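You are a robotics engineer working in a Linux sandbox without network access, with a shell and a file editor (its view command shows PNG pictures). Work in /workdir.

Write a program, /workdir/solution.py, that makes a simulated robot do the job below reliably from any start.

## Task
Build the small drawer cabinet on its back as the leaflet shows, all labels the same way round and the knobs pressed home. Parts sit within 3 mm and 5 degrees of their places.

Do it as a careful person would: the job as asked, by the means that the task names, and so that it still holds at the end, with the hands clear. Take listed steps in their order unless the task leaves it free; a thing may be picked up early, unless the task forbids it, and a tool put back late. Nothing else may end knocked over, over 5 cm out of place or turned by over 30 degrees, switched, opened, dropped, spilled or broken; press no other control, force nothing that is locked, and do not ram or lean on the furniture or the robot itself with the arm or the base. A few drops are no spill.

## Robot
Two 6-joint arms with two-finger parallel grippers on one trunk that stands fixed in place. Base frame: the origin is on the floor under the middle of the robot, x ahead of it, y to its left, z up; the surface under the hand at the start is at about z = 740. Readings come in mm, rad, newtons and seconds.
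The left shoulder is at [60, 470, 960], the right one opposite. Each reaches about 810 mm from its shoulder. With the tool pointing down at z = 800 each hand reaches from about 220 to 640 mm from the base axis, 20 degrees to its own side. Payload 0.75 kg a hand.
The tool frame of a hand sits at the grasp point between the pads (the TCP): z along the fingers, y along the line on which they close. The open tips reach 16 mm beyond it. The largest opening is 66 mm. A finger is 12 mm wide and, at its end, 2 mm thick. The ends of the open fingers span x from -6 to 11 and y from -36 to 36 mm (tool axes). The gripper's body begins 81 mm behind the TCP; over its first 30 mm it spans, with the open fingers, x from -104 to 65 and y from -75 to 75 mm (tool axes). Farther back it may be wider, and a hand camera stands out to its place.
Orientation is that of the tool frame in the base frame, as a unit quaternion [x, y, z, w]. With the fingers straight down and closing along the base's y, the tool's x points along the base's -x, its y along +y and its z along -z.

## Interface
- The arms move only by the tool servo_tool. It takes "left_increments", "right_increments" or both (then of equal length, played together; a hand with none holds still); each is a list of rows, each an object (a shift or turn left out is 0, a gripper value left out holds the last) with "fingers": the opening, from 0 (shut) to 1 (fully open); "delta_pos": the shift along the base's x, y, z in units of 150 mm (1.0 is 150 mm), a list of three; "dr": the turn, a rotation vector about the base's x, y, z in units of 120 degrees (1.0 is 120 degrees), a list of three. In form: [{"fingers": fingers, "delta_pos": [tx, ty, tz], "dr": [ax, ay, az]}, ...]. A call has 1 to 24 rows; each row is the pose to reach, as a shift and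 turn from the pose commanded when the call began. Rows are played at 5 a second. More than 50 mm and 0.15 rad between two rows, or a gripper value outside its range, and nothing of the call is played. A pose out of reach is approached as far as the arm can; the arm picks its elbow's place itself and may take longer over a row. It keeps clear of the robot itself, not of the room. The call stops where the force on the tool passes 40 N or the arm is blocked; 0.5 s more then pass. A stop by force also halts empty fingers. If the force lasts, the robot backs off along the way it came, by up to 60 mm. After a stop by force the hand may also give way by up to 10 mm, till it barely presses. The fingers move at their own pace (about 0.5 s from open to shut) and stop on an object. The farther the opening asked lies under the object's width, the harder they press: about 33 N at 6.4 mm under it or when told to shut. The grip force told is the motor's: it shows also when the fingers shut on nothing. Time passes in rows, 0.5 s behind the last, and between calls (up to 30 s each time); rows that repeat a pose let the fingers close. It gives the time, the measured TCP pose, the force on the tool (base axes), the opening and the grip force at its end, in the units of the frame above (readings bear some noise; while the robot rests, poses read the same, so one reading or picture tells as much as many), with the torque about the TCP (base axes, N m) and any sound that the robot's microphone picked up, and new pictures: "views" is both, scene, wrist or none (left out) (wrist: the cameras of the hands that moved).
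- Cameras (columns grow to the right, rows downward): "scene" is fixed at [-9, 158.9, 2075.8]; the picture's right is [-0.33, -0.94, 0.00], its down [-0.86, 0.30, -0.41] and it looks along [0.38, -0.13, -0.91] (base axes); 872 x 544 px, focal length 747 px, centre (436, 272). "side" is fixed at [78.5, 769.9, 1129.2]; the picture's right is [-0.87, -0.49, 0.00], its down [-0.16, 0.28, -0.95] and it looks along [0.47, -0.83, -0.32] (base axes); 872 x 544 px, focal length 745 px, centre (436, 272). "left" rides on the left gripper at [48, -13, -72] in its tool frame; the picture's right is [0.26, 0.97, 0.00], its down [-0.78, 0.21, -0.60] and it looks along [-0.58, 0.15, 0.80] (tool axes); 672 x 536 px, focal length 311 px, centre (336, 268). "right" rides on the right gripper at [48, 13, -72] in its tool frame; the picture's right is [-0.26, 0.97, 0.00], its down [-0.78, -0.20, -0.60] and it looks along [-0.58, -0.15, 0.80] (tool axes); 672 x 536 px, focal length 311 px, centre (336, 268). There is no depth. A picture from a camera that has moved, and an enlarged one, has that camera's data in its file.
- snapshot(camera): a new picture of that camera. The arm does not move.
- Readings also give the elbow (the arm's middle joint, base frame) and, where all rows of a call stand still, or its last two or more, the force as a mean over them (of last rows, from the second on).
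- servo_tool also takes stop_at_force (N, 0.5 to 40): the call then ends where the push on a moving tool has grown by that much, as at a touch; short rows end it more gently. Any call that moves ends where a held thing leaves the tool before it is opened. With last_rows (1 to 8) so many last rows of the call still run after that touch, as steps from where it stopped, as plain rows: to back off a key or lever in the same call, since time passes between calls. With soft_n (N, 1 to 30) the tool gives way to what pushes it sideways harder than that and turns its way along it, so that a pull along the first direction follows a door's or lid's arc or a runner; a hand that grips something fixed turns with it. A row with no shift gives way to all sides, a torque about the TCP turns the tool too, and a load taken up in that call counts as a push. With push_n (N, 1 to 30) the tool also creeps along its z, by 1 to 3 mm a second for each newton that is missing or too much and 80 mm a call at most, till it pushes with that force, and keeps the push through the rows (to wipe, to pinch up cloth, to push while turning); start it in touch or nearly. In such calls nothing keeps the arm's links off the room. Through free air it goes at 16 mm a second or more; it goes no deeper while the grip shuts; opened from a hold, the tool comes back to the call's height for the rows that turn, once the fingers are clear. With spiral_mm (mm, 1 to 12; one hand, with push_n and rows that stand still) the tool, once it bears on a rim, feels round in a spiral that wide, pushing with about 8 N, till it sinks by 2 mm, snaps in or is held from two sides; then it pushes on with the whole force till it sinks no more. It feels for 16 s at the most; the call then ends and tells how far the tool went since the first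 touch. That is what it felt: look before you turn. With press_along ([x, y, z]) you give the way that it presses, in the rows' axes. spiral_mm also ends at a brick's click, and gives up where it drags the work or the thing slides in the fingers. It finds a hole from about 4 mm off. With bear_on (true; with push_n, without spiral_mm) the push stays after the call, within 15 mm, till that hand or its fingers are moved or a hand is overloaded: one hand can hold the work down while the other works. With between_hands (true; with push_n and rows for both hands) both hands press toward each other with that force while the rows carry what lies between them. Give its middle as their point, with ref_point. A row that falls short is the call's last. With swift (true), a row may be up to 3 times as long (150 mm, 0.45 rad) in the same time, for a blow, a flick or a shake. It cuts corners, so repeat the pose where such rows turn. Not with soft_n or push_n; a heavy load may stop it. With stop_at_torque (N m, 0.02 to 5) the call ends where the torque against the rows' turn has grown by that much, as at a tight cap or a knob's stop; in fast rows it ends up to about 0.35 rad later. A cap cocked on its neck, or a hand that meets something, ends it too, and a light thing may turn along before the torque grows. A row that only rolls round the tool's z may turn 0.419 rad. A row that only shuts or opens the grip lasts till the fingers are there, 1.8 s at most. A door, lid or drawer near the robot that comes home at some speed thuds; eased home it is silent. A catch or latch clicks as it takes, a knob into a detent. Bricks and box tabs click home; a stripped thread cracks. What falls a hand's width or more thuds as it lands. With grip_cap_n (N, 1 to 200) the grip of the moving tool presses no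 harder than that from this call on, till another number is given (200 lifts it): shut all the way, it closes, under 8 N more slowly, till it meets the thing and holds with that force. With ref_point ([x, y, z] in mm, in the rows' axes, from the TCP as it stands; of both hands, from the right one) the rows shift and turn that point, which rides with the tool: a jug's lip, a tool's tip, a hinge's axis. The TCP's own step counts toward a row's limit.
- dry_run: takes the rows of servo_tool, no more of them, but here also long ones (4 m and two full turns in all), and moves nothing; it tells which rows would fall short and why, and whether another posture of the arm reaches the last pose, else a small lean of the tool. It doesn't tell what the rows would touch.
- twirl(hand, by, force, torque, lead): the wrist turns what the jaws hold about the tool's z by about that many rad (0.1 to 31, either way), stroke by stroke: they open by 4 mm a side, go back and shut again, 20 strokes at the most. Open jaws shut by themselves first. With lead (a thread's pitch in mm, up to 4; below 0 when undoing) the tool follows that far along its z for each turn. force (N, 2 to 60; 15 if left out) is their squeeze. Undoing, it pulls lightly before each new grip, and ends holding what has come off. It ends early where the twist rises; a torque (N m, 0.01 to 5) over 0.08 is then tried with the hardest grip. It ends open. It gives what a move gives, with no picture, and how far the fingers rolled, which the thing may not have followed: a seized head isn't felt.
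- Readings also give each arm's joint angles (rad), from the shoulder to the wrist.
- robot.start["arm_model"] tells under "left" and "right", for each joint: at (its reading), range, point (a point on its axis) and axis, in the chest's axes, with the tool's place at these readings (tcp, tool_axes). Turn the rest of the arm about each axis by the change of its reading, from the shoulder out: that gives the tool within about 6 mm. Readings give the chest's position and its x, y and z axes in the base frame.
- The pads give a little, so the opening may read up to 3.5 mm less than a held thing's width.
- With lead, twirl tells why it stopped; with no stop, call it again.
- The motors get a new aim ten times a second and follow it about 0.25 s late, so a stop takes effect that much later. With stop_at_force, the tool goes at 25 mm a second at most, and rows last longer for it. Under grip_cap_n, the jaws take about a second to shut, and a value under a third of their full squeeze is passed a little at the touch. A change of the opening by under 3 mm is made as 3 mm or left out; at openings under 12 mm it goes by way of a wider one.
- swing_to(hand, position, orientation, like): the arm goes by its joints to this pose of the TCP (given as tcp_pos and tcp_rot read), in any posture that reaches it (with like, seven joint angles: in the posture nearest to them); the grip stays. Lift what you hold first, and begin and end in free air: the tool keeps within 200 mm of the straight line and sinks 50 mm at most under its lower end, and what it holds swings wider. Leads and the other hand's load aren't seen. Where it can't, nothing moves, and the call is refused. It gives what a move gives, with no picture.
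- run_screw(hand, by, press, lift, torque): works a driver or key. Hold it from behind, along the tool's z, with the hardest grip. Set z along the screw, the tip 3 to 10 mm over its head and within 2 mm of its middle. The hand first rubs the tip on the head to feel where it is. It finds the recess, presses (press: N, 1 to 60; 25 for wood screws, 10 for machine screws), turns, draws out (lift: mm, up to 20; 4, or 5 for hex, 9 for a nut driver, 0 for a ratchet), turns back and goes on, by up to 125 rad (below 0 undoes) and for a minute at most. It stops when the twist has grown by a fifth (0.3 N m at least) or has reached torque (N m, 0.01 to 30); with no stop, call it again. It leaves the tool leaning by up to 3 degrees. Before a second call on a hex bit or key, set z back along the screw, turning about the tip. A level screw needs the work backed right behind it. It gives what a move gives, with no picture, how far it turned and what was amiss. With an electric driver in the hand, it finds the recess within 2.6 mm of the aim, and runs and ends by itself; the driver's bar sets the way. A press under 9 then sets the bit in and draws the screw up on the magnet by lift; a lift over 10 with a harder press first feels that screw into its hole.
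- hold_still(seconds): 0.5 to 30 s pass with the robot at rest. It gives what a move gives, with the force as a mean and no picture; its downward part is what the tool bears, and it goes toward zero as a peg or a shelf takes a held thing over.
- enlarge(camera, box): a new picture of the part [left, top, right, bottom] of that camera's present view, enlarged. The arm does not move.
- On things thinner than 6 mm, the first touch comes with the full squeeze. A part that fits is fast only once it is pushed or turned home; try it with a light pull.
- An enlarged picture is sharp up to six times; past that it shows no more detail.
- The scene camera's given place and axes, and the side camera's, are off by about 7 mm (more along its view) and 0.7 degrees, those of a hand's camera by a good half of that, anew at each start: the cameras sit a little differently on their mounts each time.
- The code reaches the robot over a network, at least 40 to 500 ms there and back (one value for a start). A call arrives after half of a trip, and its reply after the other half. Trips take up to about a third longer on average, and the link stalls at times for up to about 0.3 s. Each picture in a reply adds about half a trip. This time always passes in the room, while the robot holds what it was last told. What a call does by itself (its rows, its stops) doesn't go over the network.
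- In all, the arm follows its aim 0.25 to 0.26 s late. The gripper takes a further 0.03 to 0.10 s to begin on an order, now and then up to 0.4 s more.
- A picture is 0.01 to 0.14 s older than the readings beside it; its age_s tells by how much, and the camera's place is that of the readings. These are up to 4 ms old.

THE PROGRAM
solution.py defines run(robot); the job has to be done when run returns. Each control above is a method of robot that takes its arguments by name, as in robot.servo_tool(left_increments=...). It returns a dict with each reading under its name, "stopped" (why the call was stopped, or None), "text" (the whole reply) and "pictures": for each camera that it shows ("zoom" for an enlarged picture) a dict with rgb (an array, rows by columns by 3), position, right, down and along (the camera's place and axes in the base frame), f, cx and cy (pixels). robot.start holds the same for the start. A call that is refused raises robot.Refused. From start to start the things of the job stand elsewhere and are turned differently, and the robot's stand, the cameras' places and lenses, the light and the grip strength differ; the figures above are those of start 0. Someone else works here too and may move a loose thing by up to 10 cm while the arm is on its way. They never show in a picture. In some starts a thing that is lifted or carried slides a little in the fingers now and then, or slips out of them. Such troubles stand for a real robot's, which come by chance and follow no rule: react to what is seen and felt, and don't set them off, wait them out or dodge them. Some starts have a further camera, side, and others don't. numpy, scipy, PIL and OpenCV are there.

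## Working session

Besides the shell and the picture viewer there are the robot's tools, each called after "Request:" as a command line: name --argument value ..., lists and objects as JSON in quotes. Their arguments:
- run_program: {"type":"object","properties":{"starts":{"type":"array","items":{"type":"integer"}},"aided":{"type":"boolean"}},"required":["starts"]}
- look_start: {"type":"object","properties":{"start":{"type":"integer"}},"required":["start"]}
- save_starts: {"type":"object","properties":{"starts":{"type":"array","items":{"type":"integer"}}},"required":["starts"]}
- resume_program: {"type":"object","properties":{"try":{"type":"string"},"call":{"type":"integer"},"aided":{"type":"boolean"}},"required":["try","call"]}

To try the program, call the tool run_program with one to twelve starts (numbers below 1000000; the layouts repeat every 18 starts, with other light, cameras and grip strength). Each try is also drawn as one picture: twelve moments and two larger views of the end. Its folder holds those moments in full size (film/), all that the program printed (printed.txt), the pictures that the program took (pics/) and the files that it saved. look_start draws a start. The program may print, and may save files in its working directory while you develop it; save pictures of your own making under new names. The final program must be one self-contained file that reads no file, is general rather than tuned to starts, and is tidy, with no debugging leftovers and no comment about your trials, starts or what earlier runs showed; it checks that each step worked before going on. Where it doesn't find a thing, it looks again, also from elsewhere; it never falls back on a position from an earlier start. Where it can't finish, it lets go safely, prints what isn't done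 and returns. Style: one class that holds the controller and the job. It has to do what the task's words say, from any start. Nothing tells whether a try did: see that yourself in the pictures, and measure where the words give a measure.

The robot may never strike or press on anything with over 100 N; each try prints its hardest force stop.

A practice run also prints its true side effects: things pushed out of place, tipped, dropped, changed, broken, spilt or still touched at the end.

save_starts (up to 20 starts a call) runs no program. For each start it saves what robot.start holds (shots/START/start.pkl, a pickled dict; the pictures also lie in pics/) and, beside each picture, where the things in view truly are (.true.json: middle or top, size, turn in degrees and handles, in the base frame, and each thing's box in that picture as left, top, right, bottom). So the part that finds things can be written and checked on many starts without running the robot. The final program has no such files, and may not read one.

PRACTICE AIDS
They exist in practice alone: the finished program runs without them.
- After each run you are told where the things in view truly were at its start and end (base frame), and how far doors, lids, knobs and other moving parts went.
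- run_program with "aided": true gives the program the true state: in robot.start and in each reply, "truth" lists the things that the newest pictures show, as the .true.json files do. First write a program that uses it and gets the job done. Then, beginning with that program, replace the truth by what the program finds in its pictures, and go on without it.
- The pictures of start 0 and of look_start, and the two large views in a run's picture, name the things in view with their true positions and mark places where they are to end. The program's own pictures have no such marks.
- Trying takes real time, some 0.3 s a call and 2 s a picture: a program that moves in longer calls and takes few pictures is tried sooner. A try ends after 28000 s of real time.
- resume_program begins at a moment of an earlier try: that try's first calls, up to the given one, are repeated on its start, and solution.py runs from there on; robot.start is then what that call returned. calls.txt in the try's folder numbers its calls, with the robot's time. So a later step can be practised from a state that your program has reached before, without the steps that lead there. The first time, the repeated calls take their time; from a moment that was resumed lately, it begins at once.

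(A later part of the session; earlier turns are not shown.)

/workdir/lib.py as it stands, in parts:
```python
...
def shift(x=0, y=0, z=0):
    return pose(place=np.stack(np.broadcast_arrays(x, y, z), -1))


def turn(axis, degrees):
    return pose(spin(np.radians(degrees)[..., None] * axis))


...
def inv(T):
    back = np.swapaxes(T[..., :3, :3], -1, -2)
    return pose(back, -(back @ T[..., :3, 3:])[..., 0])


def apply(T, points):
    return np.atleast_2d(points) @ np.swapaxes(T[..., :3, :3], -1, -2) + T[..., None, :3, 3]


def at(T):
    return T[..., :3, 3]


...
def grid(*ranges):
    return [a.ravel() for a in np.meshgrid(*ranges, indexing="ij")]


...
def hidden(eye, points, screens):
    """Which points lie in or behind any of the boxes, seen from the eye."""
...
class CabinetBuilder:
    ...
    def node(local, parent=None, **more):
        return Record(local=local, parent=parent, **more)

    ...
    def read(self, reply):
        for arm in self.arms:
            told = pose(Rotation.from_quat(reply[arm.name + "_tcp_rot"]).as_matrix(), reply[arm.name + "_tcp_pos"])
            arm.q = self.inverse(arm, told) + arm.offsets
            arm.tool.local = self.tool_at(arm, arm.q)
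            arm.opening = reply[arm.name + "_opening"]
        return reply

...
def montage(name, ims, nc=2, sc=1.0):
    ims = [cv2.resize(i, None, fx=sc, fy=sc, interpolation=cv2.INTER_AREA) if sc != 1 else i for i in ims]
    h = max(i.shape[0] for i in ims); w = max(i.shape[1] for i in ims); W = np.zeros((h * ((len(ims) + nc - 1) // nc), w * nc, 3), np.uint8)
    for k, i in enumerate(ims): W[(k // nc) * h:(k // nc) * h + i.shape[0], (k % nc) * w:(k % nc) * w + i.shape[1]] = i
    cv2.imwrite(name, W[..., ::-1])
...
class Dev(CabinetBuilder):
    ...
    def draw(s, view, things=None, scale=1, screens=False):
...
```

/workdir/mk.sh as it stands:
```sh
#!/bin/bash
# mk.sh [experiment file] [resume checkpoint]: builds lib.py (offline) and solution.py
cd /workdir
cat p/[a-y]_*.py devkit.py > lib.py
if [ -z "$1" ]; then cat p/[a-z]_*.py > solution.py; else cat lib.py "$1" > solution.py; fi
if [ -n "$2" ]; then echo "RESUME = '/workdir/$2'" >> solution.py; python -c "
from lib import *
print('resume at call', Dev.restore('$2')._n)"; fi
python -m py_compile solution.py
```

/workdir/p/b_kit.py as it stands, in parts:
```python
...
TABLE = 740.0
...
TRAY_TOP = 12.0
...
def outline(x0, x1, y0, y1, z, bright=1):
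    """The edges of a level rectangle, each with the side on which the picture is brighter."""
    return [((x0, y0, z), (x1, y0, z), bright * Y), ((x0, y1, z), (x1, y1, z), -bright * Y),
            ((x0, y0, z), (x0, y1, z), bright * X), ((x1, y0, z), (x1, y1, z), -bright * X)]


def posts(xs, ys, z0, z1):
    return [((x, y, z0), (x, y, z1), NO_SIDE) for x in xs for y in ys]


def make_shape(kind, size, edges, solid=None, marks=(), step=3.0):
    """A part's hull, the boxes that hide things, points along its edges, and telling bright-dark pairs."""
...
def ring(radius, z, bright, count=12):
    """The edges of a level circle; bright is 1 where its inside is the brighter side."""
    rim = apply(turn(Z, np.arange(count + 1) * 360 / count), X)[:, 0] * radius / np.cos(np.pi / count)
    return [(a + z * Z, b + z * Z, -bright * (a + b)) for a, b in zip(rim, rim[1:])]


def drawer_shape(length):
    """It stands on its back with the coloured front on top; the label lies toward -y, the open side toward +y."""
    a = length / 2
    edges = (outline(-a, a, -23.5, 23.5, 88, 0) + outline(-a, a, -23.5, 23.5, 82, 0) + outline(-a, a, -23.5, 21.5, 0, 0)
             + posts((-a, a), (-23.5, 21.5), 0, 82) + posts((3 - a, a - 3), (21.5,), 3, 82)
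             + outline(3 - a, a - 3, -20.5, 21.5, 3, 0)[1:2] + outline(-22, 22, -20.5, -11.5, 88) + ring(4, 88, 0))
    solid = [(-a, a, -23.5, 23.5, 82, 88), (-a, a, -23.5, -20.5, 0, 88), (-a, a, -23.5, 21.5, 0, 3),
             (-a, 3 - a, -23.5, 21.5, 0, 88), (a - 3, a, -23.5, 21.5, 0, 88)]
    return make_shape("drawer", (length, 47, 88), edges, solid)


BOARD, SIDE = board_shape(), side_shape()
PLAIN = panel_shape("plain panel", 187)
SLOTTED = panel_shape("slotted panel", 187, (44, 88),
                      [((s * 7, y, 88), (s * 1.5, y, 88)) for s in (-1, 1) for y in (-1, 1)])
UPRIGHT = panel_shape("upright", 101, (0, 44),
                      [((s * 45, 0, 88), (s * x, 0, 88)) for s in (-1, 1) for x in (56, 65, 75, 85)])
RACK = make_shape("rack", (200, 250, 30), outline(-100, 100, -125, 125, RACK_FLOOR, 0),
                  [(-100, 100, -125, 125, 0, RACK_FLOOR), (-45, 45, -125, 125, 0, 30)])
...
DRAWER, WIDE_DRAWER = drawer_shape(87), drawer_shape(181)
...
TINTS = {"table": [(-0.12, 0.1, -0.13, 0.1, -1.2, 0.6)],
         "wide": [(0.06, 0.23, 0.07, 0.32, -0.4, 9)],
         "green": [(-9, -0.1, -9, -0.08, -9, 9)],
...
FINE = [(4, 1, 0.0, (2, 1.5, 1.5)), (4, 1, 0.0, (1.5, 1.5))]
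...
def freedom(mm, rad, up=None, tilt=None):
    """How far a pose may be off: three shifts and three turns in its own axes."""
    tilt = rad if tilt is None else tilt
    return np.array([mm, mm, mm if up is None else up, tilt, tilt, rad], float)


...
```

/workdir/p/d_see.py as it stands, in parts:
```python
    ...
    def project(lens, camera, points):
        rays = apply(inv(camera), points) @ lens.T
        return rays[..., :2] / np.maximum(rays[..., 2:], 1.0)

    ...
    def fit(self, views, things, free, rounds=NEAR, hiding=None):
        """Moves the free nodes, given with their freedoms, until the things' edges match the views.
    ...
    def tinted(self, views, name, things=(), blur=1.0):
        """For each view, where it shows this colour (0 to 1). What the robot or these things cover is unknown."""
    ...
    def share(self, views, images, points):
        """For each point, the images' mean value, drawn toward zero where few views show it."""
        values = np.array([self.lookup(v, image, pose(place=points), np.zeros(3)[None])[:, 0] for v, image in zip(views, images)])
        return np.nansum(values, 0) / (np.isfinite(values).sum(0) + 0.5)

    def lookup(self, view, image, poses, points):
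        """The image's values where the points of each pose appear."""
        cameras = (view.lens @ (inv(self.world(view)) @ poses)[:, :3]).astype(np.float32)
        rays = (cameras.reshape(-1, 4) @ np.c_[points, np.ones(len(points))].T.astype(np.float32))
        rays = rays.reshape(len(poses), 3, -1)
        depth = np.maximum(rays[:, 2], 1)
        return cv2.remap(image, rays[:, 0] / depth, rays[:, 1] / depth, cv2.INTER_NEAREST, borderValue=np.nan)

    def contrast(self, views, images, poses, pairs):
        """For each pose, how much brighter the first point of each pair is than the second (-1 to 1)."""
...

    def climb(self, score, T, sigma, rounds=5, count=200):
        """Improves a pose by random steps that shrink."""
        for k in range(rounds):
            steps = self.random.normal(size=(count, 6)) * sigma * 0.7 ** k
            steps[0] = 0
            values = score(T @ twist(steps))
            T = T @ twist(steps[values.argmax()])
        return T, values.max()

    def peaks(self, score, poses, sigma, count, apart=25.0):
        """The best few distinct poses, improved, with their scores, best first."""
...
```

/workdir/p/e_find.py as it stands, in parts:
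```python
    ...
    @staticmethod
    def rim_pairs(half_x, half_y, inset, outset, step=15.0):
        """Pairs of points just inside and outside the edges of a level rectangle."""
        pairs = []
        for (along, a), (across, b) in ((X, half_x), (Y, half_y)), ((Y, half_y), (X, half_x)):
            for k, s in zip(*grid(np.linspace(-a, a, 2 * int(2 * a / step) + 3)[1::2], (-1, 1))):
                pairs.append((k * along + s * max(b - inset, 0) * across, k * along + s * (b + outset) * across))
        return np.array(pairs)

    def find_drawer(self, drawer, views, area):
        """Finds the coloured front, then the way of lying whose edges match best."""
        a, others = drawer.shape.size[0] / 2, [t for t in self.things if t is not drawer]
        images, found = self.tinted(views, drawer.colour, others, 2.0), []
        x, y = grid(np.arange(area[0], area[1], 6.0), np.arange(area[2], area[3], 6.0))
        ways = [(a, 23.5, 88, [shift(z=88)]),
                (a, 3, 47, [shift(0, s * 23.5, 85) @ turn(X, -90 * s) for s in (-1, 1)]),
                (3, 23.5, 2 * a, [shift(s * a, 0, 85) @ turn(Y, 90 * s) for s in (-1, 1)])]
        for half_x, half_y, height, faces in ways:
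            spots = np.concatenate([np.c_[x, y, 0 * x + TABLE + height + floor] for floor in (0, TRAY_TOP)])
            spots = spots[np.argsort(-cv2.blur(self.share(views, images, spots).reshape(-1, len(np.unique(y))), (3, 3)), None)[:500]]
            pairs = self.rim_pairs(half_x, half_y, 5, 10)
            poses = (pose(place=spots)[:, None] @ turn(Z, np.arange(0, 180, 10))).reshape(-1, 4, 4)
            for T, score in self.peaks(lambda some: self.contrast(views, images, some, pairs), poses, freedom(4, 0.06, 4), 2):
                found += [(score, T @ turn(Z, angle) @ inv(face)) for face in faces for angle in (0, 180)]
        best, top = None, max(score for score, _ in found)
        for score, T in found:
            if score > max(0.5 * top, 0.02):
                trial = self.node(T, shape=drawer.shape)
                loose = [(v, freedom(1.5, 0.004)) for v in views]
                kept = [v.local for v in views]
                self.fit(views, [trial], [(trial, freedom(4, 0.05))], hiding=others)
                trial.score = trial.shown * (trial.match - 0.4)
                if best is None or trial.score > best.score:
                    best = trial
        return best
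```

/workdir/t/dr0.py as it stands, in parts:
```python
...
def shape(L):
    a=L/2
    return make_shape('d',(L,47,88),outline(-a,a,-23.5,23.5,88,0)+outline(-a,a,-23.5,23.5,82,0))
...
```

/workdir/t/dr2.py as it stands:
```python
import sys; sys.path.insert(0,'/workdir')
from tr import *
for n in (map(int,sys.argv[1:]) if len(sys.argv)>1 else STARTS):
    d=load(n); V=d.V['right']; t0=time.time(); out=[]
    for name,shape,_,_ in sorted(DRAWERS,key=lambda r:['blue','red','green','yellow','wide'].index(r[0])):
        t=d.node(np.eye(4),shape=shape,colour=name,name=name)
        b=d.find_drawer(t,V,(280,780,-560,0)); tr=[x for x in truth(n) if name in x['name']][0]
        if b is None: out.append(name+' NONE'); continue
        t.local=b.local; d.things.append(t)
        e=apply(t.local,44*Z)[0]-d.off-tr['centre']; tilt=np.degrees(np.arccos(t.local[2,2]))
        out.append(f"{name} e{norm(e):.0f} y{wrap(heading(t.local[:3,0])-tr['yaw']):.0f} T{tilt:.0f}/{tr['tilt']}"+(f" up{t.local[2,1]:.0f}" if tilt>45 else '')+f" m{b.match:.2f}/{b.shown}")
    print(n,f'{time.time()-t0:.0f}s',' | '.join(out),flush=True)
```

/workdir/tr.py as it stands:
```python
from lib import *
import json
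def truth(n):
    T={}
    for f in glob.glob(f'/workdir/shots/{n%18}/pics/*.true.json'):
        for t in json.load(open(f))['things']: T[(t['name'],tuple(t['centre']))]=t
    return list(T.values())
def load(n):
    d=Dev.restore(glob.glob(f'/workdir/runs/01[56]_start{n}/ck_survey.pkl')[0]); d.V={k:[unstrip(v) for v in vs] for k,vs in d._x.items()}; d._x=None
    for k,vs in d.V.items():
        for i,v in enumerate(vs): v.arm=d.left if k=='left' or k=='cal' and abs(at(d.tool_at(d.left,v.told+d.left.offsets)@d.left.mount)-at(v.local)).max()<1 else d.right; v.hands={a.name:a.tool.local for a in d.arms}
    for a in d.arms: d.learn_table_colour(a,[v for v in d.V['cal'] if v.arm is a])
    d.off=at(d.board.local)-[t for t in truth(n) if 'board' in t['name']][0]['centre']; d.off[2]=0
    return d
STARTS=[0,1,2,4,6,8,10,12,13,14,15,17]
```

View /workdir/v/a.png

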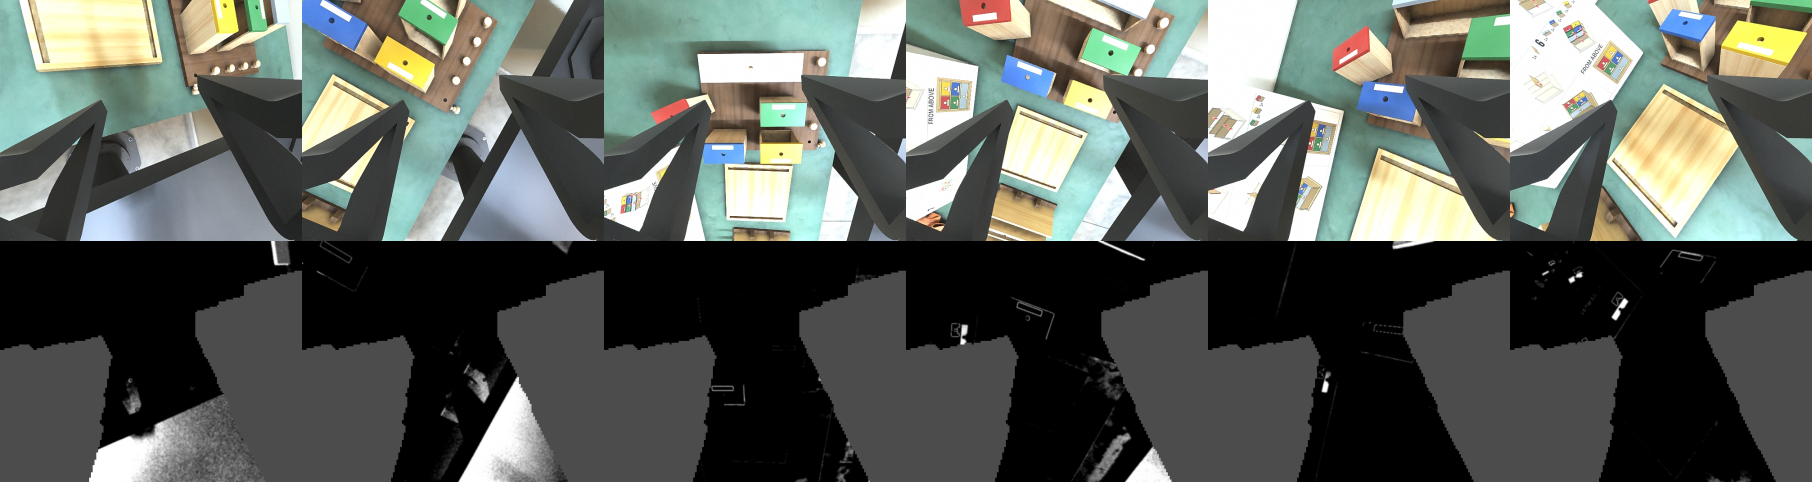

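```bash
cd /workdir && python - <<'EOF'
s=open('p/b_kit.py').read()
s=s.replace('''"wide": [(0.06, 0.23, 0.07, 0.32, -0.4, 9)],''','''"wide": [(0.06, 0.23, 0.07, 0.32, -0.4, 9), (0.06, 0.36, 0.02, 0.32, 0.25, 9)],''')
open('p/b_kit.py','w').write(s)
s=open('p/e_find.py').read()
a=s.index("    def find_drawer")
s=s[:a]+'''    def agreement(self, shape, T, views, hiding):
        """Fits the shape to the views from this pose on, and counts the edges that match against those that don't."""
        trial = self.node(T, shape=shape, score=0.0)
        self.fit(views, [trial], [(trial, freedom(4, 0.04))], hiding=hiding)
        hits = shown = 0
        for view in views:
            own = self.node(trial.local, shape=shape)
            self.fit([view], [own], [(own, freedom(1.5, 0.005))], FINE, hiding)
            hits, shown = hits + own.match * own.shown, shown + own.shown
        trial.match, trial.shown, trial.score = hits / max(shown, 1), shown, hits - 0.5 * shown
        return trial

    def find_drawer(self, drawer, views, area):
        """Finds the face of the coloured front that is on top, then the way of lying whose edges match best."""
        a, others = drawer.shape.size[0] / 2, [t for t in self.things if t is not drawer]
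        images, found = self.tinted(views, drawer.colour, others, 2.0), []
        xs, ys = np.arange(area[0], area[1], 6.0), np.arange(area[2], area[3], 6.0)
        for half_x, half_y, height, faces in [
                (a, 23.5, 88, [shift(z=88)]),
                (a, 3, 47, [shift(0, s * 23.5, 85) @ turn(X, -90 * s) for s in (-1, 1)]),
                (3, 23.5, 2 * a, [shift(s * a, 0, 85) @ turn(Y, 90 * s) for s in (-1, 1)])]:
            faces = [face @ turn(Z, angle) for face in faces for angle in (0, 180)]
            z, x, y = grid(TABLE + height + np.array([0, TRAY_TOP]), xs, ys)
            votes = cv2.blur(self.share(views, images, np.c_[x, y, z]).reshape(-1, len(ys)), (3, 3))
            poses = shift(x, y, z)[np.argsort(-votes, None)[:600], None] @ turn(Z, np.arange(0, 180, 10))
            pairs = self.rim_pairs(half_x, half_y, 5, 10)
            found += [(score, T, faces) for T, score in self.peaks(
                lambda some: self.contrast(views, images, some, pairs), poses.reshape(-1, 4, 4), freedom(4, 0.06, 4), 2)]
        trials = [(self.agreement(drawer.shape, T @ inv(face), views, others), face, faces)
                  for score, T, faces in sorted(found, key=lambda f: -f[0])[:3] for face in faces if score > 0.03]
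        if not trials:
            return None
        best, face, faces = max(trials, key=lambda t: t[0].score)
        trials = sorted((self.agreement(drawer.shape, best.local @ face @ inv(f), views, others) for f in faces),
                        key=lambda t: -t.score)
        trials[0].lead = trials[0].score - trials[1].score
        return trials[0]
'''
open('p/e_find.py','w').write(s)
EOF
./mk.sh x/e13.py; sed -i 's|/{b.shown}")|/{b.shown}/{b.lead:.0f}")|' t/dr2.py; python t/dr2.py
```

```text
0 10s blue e1 y0 T0/0 m0.94/1328/214 | red e1 y-0 T0/0 m0.92/1223/179 | green e1 y0 T1/0 m0.94/1355/272 | yellow e1 y-0 T0/0 m0.93/1508/280 | wide e1 y0 T0/0 m0.89/1019/136
1 9s blue e2 y1 T1/0 m0.87/1197/174 | red e3 y1 T0/0 m0.85/962/87 | green e2 y0 T1/0 m0.84/1359/180 | yellow e2 y0 T0/0 m0.98/1136/173 | wide e4 y0 T1/0 m0.98/1008/160
2 10s blue e2 y0 T0/0 m0.93/1546/238 | red e3 y0 T11/11 m0.96/652/58 | green e2 y0 T1/0 m0.85/1406/167 | yellow e2 y0 T0/0 m0.94/1264/177 | wide e3 y0 T1/0 m0.93/787/165
4 10s blue e2 y0 T0/0 m0.91/882/114 | red e3 y0 T8/9 m0.86/1007/113 | green e2 y0 T1/0 m0.91/1067/174 | yellow e1 y0 T1/0 m0.93/852/135 | wide e3 y1 T0/0 m0.95/1799/12
6 9s blue e2 y0 T0/0 m0.91/924/152 | red e2 y1 T0/0 m0.87/495/80 | green e2 y-0 T1/0 m0.94/1260/196 | yellow e2 y0 T0/0 m0.93/609/102 | wide e3 y1 T0/0 m0.95/1508/184
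8 11s blue e2 y0 T0/0 m0.90/1559/235 | red e2 y-0 T0/0 m0.92/1202/260 | green e2 y0 T0/0 m0.99/802/139 | yellow e1 y-0 T90/90 up1 m0.86/1396/68 | wide e3 y0 T0/0 m0.97/1052/139
10 10s blue e4 y-1 T1/0 m0.88/987/156 | red e5 y-1 T0/0 m0.87/1305/194 | green e4 y-2 T1/0 m0.87/1471/226 | yellow e18 y56 T87/83 up0 m0.63/696/47 | wide e5 y-1 T1/0 m0.93/1889/204
12 11s blue e1 y1 T0/0 m0.86/1275/205 | red e2 y-1 T2/0 m0.91/559/99 | green e1 y0 T1/0 m0.95/732/95 | yellow e0 y-0 T0/0 m0.90/1315/208 | wide e1 y0 T1/0 m0.90/1418/194
13 10s blue e3 y-1 T0/0 m0.91/1174/164 | red e4 y-1 T88/89 up-1 m0.98/528/93 | green e3 y-1 T1/0 m0.87/1238/226 | yellow e3 y-0 T89/90 up1 m0.85/1212/35 | wide e5 y-0 T1/0 m0.84/845/93
14 10s blue e1 y-0 T1/0 m0.87/1267/177 | red e2 y-179 T90/90 up-1 m0.95/618/4 | green e2 y1 T1/0 m0.85/1408/228 | yellow e1 y0 T0/0 m0.95/1019/180 | wide e3 y1 T1/0 m0.87/1892/198
15 11s blue e1 y0 T0/0 m0.89/1086/196 | red e1 y0 T1/0 m0.89/1087/164 | green e1 y0 T0/0 m0.87/1301/210 | yellow e1 y0 T1/0 m0.94/1121/166 | wide e2 y-0 T0/0 m0.92/1271/125
17 10s blue e2 y0 T0/0 m0.93/1065/134 | red e2 y-0 T9/10 m0.94/624/14 | green e1 y0 T1/0 m0.93/1416/222 | yellow e1 y1 T0/0 m0.83/1368/118 | wide e1 y0 T1/0 m0.89/2003/210
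```

```bash
cd /workdir && cat > t/dr4.py <<'EOF'
import sys; sys.path.insert(0,'/workdir')
from tr import *
ims=[]
for n,name in ((10,'yellow'),(14,'red'),(13,'red')):
    d=load(n); V=d.V['right']
    t=d.node(np.eye(4),shape=DRAWER,colour=name,name=name); b=d.find_drawer(t,V,(280,780,-560,0)); t.local=b.local; d.things.append(t)
    for v in V:
        c=np.clip(d.project(v.lens,v.local,apply(t.local,44*Z))[0],90,np.array((672,536))-90).astype(int)
        ims.append(d.draw(v,[t],2)[2*c[1]-180:2*c[1]+180,2*c[0]-180:2*c[0]+180])
montage('/workdir/v/a.png',ims,6,0.85)
EOF
python t/dr4.py
```

```text
(no output)
```

View /workdir/v/a.png

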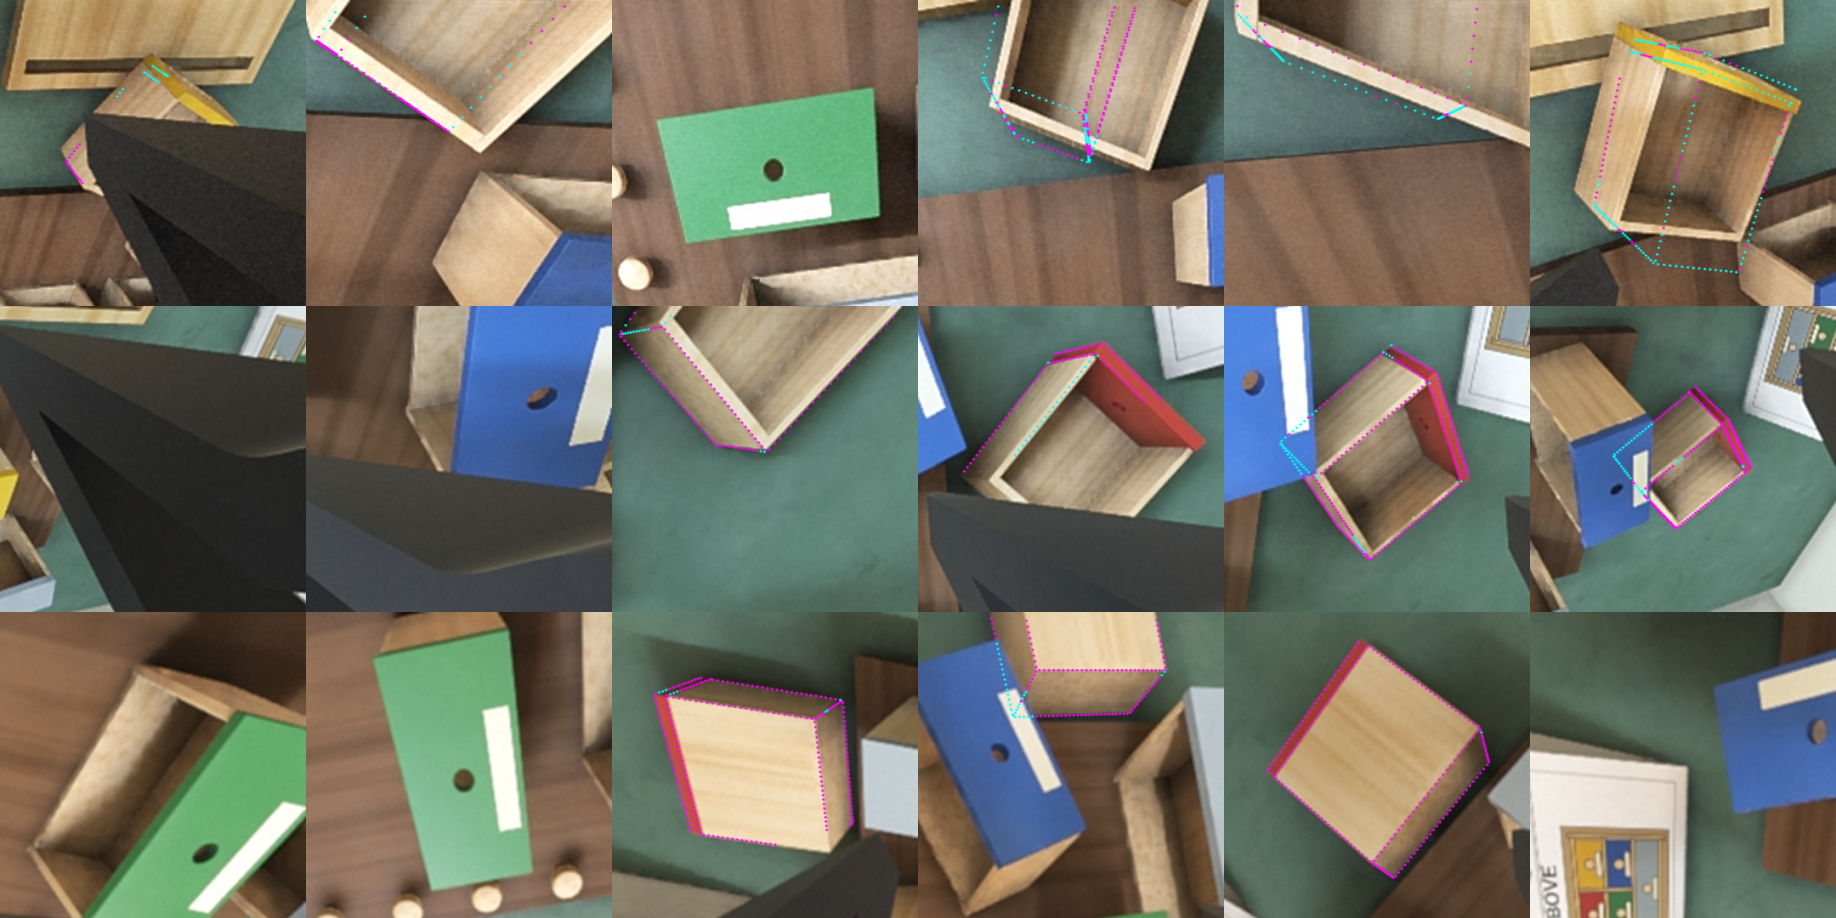

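```bash
cd /workdir && cat > t/dr5.py <<'EOF'
import sys; sys.path.insert(0,'/workdir')
from tr import *
ims=[]
for n,name in ((8,'yellow'),(13,'yellow')):
    d=load(n); V=d.V['right']
    t=d.node(np.eye(4),shape=DRAWER,colour=name,name=name); b=d.find_drawer(t,V,(280,780,-560,0))
    for v in V:
        u=d.node(b.local,shape=DRAWER); d.fit([v],[u],[(u,freedom(1.5,.005))],FINE)
        if u.shown<250: continue
        z,x=grid(np.arange(-6,94,.2),np.arange(-50,50,.2))
        p=d.project(v.lens,v.local,apply(u.local,np.c_[x,0*x+21.5,z])).reshape(500,500,2).astype(np.float32)
        im=cv2.remap(v.rgb,p,None,cv2.INTER_CUBIC)
        for xx in (-43.5,-38.5,38.5,43.5): im[240:260,int((xx+50)*5)]=(255,0,255)
        for zz in (0,5,82,88): im[int((zz+6)*5),240:260]=(255,0,255)
        ims.append(im)
montage('/workdir/v/a.png',ims[:6],3,1)
EOF
python t/dr5.py
```

```text
(no output)
```

View /workdir/v/a.png

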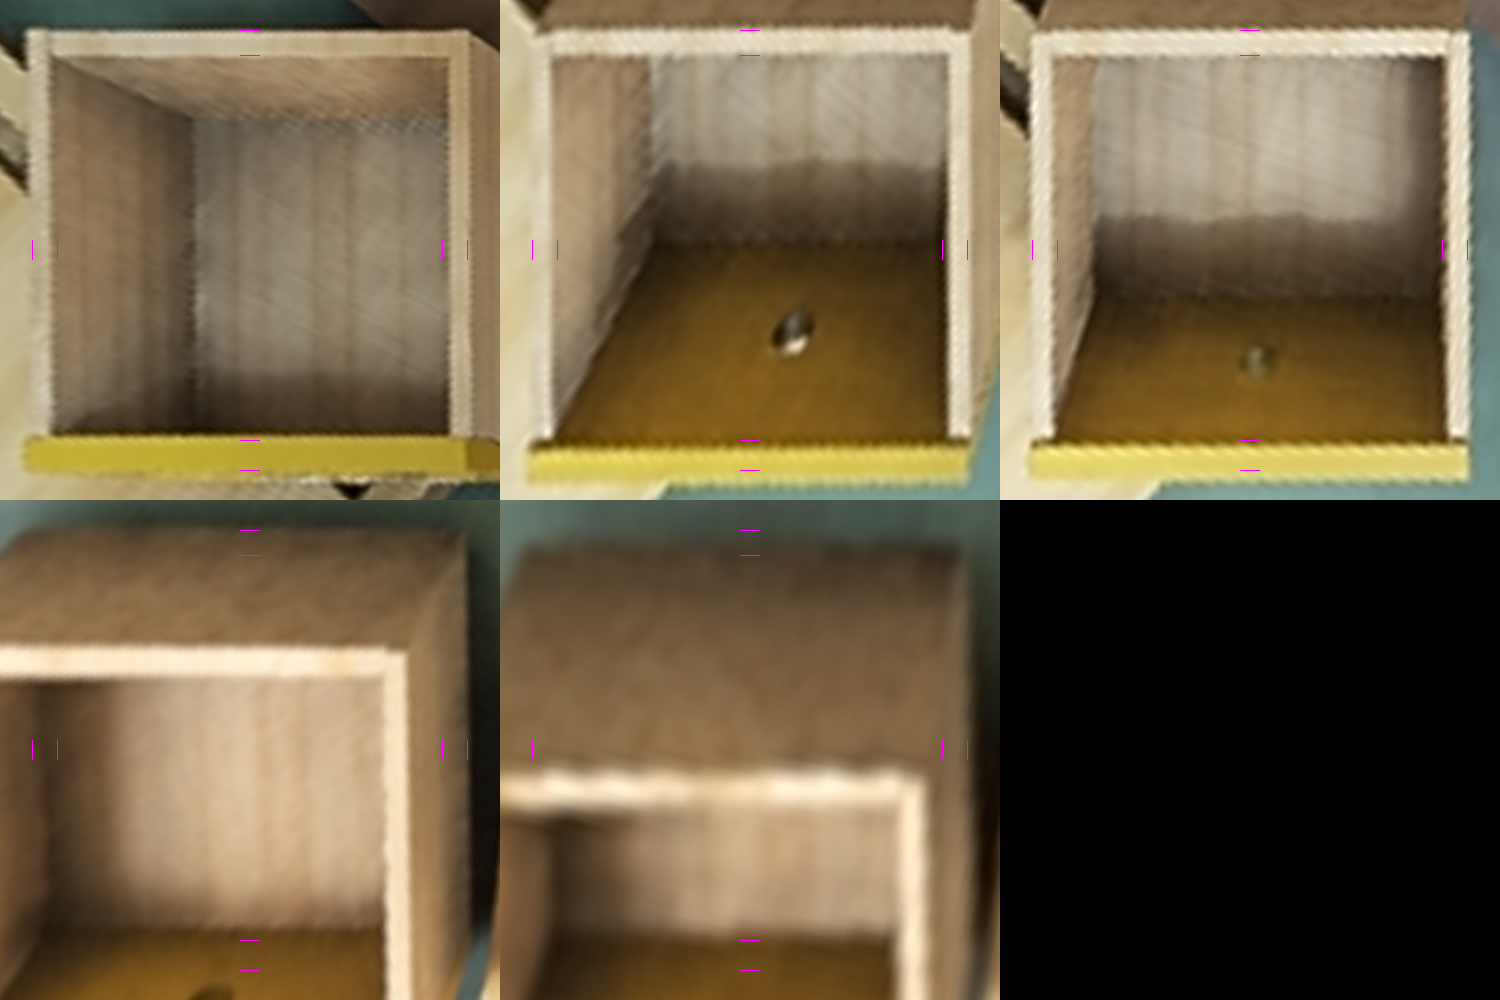

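```bash
cd /workdir && python - <<'EOF'
s=open('p/b_kit.py').read()
a=s.index("    edges = (outline(-a, a, -23.5, 23.5, 88, 0)"); b=s.index("BOARD, SIDE = board_shape")
s=s[:a]+'''    edges = (outline(-a, a, -23.5, 23.5, 88, 0) + outline(-a, a, -23.5, 23.5, 82, 0) + outline(-a, a, -23.5, 21.5, 0, 0)
             + posts((-a, a), (-23.5, 21.5), 0, 82) + outline(-22, 22, -20.5, -11.5, 88) + ring(4, 88, 0)
             + [((x, 21.5, 5), (x, 21.5, 82), x * X) for x in (4 - a, a - 4)] + [((4 - a, 21.5, 5), (a - 4, 21.5, 5), -Z)])
    solid = [(-a, a, -23.5, 23.5, 82, 88), (-a, a, -23.5, -19.5, 0, 88), (-a, a, -23.5, 21.5, 0, 5),
             (-a, 4 - a, -23.5, 21.5, 0, 88), (a - 4, a, -23.5, 21.5, 0, 88)]
    shape = make_shape("drawer", (length, 47, 88), edges, solid)
    xs, ys, zs = np.linspace(8 - a, a - 8, int(a / 6)), (-15, -5, 5, 15), range(12, 80, 12)
    shape.painted = np.vstack([np.transpose(g) for g in (
        grid(xs, ys[1:], (82, 88)), grid(xs, (-23.5, 23.5), 85), grid((-a, a), ys, 85))])
    shape.bare = np.vstack([np.transpose(g) for g in (
        grid(xs, (-23.5, -19.5), zs), grid(xs, ys, (0, 5)), grid((-a, 4 - a, a - 4, a), ys, zs))])
    return shape


'''+s[b:]
open('p/b_kit.py','w').write(s)
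s=open('p/e_find.py').read()
a=s.index("    def agreement")
s=s[:a]+'''    def try_drawer(self, shape, T, views, paint, table, others):
        """Fits a drawer to the views from this pose on, and scores how well its edges and colours agree."""
        trial = self.node(T, shape=shape, score=0.0)
        self.fit(views, [trial], [(trial, freedom(4, 0.04))], hiding=others)
        hits = shown = 0
        for view, painted, bare in zip(views, paint, table):
            own = self.node(trial.local, shape=shape)
            self.fit([view], [own], [(own, freedom(1.5, 0.005))], FINE, others)
            hits, shown = hits + own.match * own.shown, shown + own.shown
            for points, image in (shape.painted, 2 * painted - 1), (shape.bare, -painted - bare):
                seen = ~hidden(at(view.local), apply(own.local, points), own.local @ shape.solid)
                trial.score += 2 * np.nansum(self.lookup(view, image, own.local[None], points)[0, seen])
        trial.match, trial.shown, trial.score = hits / max(shown, 1), shown, trial.score + hits - 0.55 * shown
        return trial

    def find_drawer(self, drawer, views, area):
        """Finds the face of the coloured front that is on top, then the way of lying that agrees best."""
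        a, others = drawer.shape.size[0] / 2, [t for t in self.things if t is not drawer]
        paint, table = (self.tinted(views, colour, others) for colour in (drawer.colour, "table"))
        xs, ys, found = np.arange(area[0], area[1], 5.0), np.arange(area[2], area[3], 5.0), []
        for half_x, half_y, height, faces in [
                (a, 23.5, 88, [shift(z=88)]),
                (a, 3, 47, [shift(0, s * 23.5, 85) @ turn(X, -90 * s) for s in (-1, 1)]),
                (3, 23.5, 2 * a, [shift(s * a, 0, 85) @ turn(Y, 90 * s) for s in (-1, 1)])]:
            faces = [face @ turn(Z, angle) for face in faces for angle in (0, 180)]
            z, x, y = grid(TABLE + height + np.array([0, TRAY_TOP]), xs, ys)
            votes = cv2.blur(self.share(views, paint, np.c_[x, y, z]).reshape(-1, len(ys)), (3, 3))
            poses = shift(x, y, z)[np.argsort(-votes, None)[:800], None] @ turn(Z, np.arange(0, 180, 10))
            pairs = self.rim_pairs(half_x, half_y, 5, 9)
            peaks = self.peaks(lambda some: self.contrast(views, paint, some, pairs), poses.reshape(-1, 4, 4),
                               freedom(4, 0.06, 4), 2)
            found += [(score, T, faces) for T, score in peaks]
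        top = max(score for score, _, _ in found)
        trials = [(self.try_drawer(drawer.shape, T @ inv(face), views, paint, table, others), face, faces)
                  for score, T, faces in found for face in faces if score >= 0.6 * top]
        if not trials:
            return None
        best, face, faces = max(trials, key=lambda t: t[0].score)
        best, second, *_ = sorted((self.try_drawer(drawer.shape, best.local @ face @ inv(f), views, paint, table, others)
                                   for f in faces), key=lambda t: -t.score)
        best.lead = best.score - second.score
        return best
'''
open('p/e_find.py','w').write(s)
EOF
./mk.sh x/e13.py; sed -i 's|/{b.lead:.0f}")|/{b.score:.0f}/{b.lead:.0f}")|' t/dr2.py; python t/dr2.py 0 1 2 4 6 8 > v/o1.txt & python t/dr2.py 10 12 13 14 15 17 > v/o2.txt; wait; cat v/o1.txt v/o2.txt
```

```text
0 20s blue e1 y0 T0/0 m0.91/1325/590/288 | red e1 y-0 T0/0 m0.88/1217/573/253 | green e1 y0 T0/0 m0.81/1346/537/242 | yellow e1 y-0 T0/0 m0.88/1504/649/316 | wide e1 y0 T0/0 m0.83/1016/487/173
1 18s blue e2 y1 T1/0 m0.79/1185/407/106 | red e3 y0 T0/0 m0.82/956/373/111 | green e2 y0 T0/0 m0.79/1357/438/281 | yellow e2 y0 T0/0 m0.98/1129/561/295 | wide e4 y0 T2/0 m0.88/1005/627/94
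2 18s blue e2 y0 T0/0 m0.86/1535/656/250 | red e3 y0 T10/11 m0.96/652/374/204 | green e2 y0 T1/0 m0.79/1397/450/188 | yellow e2 y0 T0/0 m0.93/1256/524/233 | wide e35 y-180 T3/0 m0.54/620/24/49
4 18s blue e2 y0 T0/0 m0.88/879/392/180 | red e3 y0 T8/9 m0.85/1002/421/136 | green e2 y0 T1/0 m0.85/1059/437/207 | yellow e1 y-0 T0/0 m0.83/848/292/153 | wide e3 y1 T0/0 m0.95/1799/1106/355
6 16s blue e2 y0 T0/0 m0.88/921/430/186 | red e2 y1 T0/0 m0.87/495/264/115 | green e3 y-0 T0/0 m0.91/1253/652/298 | yellow e2 y0 T0/0 m0.89/608/276/129 | wide e3 y1 T0/0 m0.94/1505/934/260
8 16s blue e2 y1 T0/0 m0.86/1554/722/326 | red e2 y0 T0/0 m0.88/1199/594/258 | green e2 y0 T0/0 m0.99/800/444/214 | yellow e1 y0 T89/90 up1 m0.94/1387/540/149 | wide e3 y0 T0/0 m0.97/1052/698/218
10 17s blue e4 y-1 T0/0 m0.76/982/349/74 | red e5 y-1 T0/0 m0.81/1297/519/141 | green e4 y-1 T0/0 m0.78/1460/528/141 | yellow e2 y-1 T83/83 up1 m0.86/834/269/116 | wide e5 y-1 T1/0 m0.86/1889/1088/46
12 16s blue e2 y1 T1/0 m0.81/1268/483/255 | red e2 y-1 T2/0 m0.91/559/305/180 | green e5 y0 T6/0 m0.74/840/257/53 | yellow e0 y-0 T0/0 m0.87/1313/537/287 | wide e2 y0 T2/0 m0.81/1419/674/61
13 16s blue e3 y-1 T0/0 m0.89/1169/529/238 | red e4 y-1 T88/89 up-1 m0.98/528/249/173 | green e4 y-0 T1/0 m0.80/1230/431/181 | yellow e3 y-1 T89/90 up1 m0.94/1203/412/116 | wide e5 y-1 T0/0 m0.78/841/364/85
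14 17s blue e1 y-0 T1/0 m0.83/1250/489/155 | red e1 y1 T90/90 up1 m0.97/833/458/170 | green e2 y1 T1/0 m0.78/1399/505/185 | yellow e1 y0 T0/0 m0.94/1016/494/264 | wide e3 y1 T1/0 m0.80/1886/920/20
15 19s blue e1 y0 T0/0 m0.87/1083/500/269 | red e1 y0 T0/0 m0.87/1086/504/237 | green e1 y0 T0/0 m0.88/1297/616/304 | yellow e1 y0 T0/0 m0.92/1120/485/229 | wide e2 y-0 T1/0 m0.89/1266/634/237
17 16s blue e2 y0 T0/0 m0.90/1060/491/207 | red e2 y-0 T9/10 m0.94/624/325/136 | green e1 y0 T0/0 m0.83/1410/547/192 | yellow e1 y0 T0/0 m0.78/1362/417/115 | wide e1 y0 T0/0 m0.83/1987/1060/129
```

```bash
cd /workdir && python - <<'EOF'
s=open('p/b_kit.py').read()
s=s.replace('''             + [((x, 21.5, 5), (x, 21.5, 82), x * X) for x in (4 - a, a - 4)] + [((4 - a, 21.5, 5), (a - 4, 21.5, 5), -Z)])''','''             + posts((4 - a, a - 4), (21.5,), 5, 82) + outline(4 - a, a - 4, 0, 21.5, 5, 0)[1:2])''')
open('p/b_kit.py','w').write(s)
s=open('p/e_find.py').read()
a=s.index("    def rim_pairs"); b=s.index("    def try_drawer")
s=s[:a]+'''    def rim_pairs(half_x, half_y, inset, outset):
        """Pairs of points just inside and outside the edges of a level rectangle."""
        pairs = []
        for (along, a), (across, b) in ((X, half_x), (Y, half_y)), ((Y, half_y), (X, half_x)):
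            for k, s in zip(*grid(np.linspace(-a, a, 4 * int(a ** 0.35) + 3)[1::2], (-1, 1))):
                pairs.append((k * along + s * max(b - inset, 0) * across, k * along + s * (b + outset) * across))
        return np.array(pairs)

'''+s[b:]
s=s.replace("freedom(4, 0.06, 4), 2)","freedom(7, 0.06, 4), 3)")
s=s.replace("for score, T, faces in found for face in faces if score >= 0.6 * top]","for score, T, faces in sorted(found, key=lambda f: -f[0])[:4] for face in faces if score >= 0.6 * top]")
s=s.replace("reshape(-1, len(ys)), (3, 3))","reshape(-1, len(ys)), (5, 5))")
open('p/e_find.py','w').write(s)
s=open('p/d_see.py').read()
s=s.replace("def climb(self, score, T, sigma, rounds=5, count=200):","def climb(self, score, T, sigma, rounds=7, count=200):")
open('p/d_see.py','w').write(s)
EOF
./mk.sh x/e13.py; python t/dr2.py 0 1 2 4 6 8 > v/o1.txt & python t/dr2.py 10 12 13 14 15 17 > v/o2.txt; wait; cat v/o1.txt v/o2.txt
```

```text
0 18s blue e1 y0 T0/0 m0.94/1325/633/288 | red e1 y-0 T0/0 m0.91/1217/607/248 | green e1 y0 T0/0 m0.92/1346/676/321 | yellow e1 y-0 T0/0 m0.92/1504/715/334 | wide e1 y0 T0/0 m0.89/1016/549/181
1 18s blue e2 y1 T1/0 m0.88/1186/513/214 | red e3 y0 T0/0 m0.87/953/414/114 | green e2 y0 T1/0 m0.83/1350/501/213 | yellow e2 y0 T0/0 m0.98/1158/579/299 | wide e4 y0 T1/0 m0.92/1000/656/112
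2 17s blue e2 y0 T0/0 m0.93/1535/765/317 | red e3 y0 T11/11 m0.96/652/374/124 | green e2 y0 T1/0 m0.85/1398/531/207 | yellow e2 y0 T0/0 m0.94/1256/539/211 | wide e3 y0 T1/0 m0.86/781/381/81
4 18s blue e2 y0 T0/0 m0.91/879/419/136 | red e3 y0 T8/9 m0.89/1000/465/161 | green e2 y0 T0/0 m0.91/1059/501/228 | yellow e1 y-0 T0/0 m0.91/848/355/168 | wide e3 y1 T0/0 m0.95/1799/1106/198
6 17s blue e2 y0 T0/0 m0.91/921/454/187 | red e2 y1 T0/0 m0.87/495/263/110 | green e3 y-0 T0/0 m0.94/1253/691/309 | yellow e2 y0 T0/0 m0.94/608/306/143 | wide e3 y1 T0/0 m0.95/1506/956/215
8 16s blue e2 y0 T0/0 m0.89/1552/775/324 | red e2 y0 T0/0 m0.91/1200/632/279 | green e2 y0 T0/0 m0.99/800/448/191 | yellow e1 y0 T89/90 up1 m0.94/1387/539/152 | wide e3 y0 T0/0 m0.97/1052/698/132
10 18s blue e4 y-1 T0/0 m0.86/982/442/167 | red e5 y-1 T0/0 m0.86/1296/580/203 | green e4 y-1 T0/0 m0.87/1459/643/258 | yellow e11 y119 T84/83 up-0 m0.51/553/-19/22 | wide e5 y-1 T1/0 m0.92/1886/1194/153
12 18s blue e1 y1 T0/0 m0.86/1269/538/275 | red e2 y-1 T2/0 m0.91/559/305/180 | green e1 y0 T1/0 m0.95/732/413/168 | yellow e0 y-0 T0/0 m0.90/1313/576/234 | wide e2 y0 T1/0 m0.88/1407/759/148
13 18s blue e3 y-1 T0/0 m0.91/1169/553/234 | red e4 y-1 T88/89 up-1 m0.98/528/249/172 | green e4 y-1 T1/0 m0.85/1230/489/239 | yellow e3 y-1 T89/90 up1 m0.94/1203/412/115 | wide e5 y-1 T0/0 m0.85/839/430/126
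14 18s blue e1 y-0 T1/0 m0.90/1253/579/246 | red e1 y1 T90/90 up1 m0.97/833/455/167 | green e2 y1 T1/0 m0.85/1399/599/281 | yellow e1 y0 T0/0 m0.95/1016/501/264 | wide e3 y1 T1/0 m0.89/1886/1083/184
15 18s blue e1 y0 T0/0 m0.89/1083/521/253 | red e1 y0 T0/0 m0.92/1091/557/288 | green e1 y0 T0/0 m0.89/1298/626/311 | yellow e1 y0 T0/0 m0.94/1120/514/218 | wide e2 y-0 T0/0 m0.91/1267/661/161
17 16s blue e2 y0 T0/0 m0.93/1060/527/200 | red e2 y-0 T9/10 m0.94/624/325/62 | green e1 y0 T1/0 m0.91/1408/665/249 | yellow e1 y0 T0/0 m0.83/1358/486/156 | wide e1 y0 T1/0 m0.90/1989/1201/181
```

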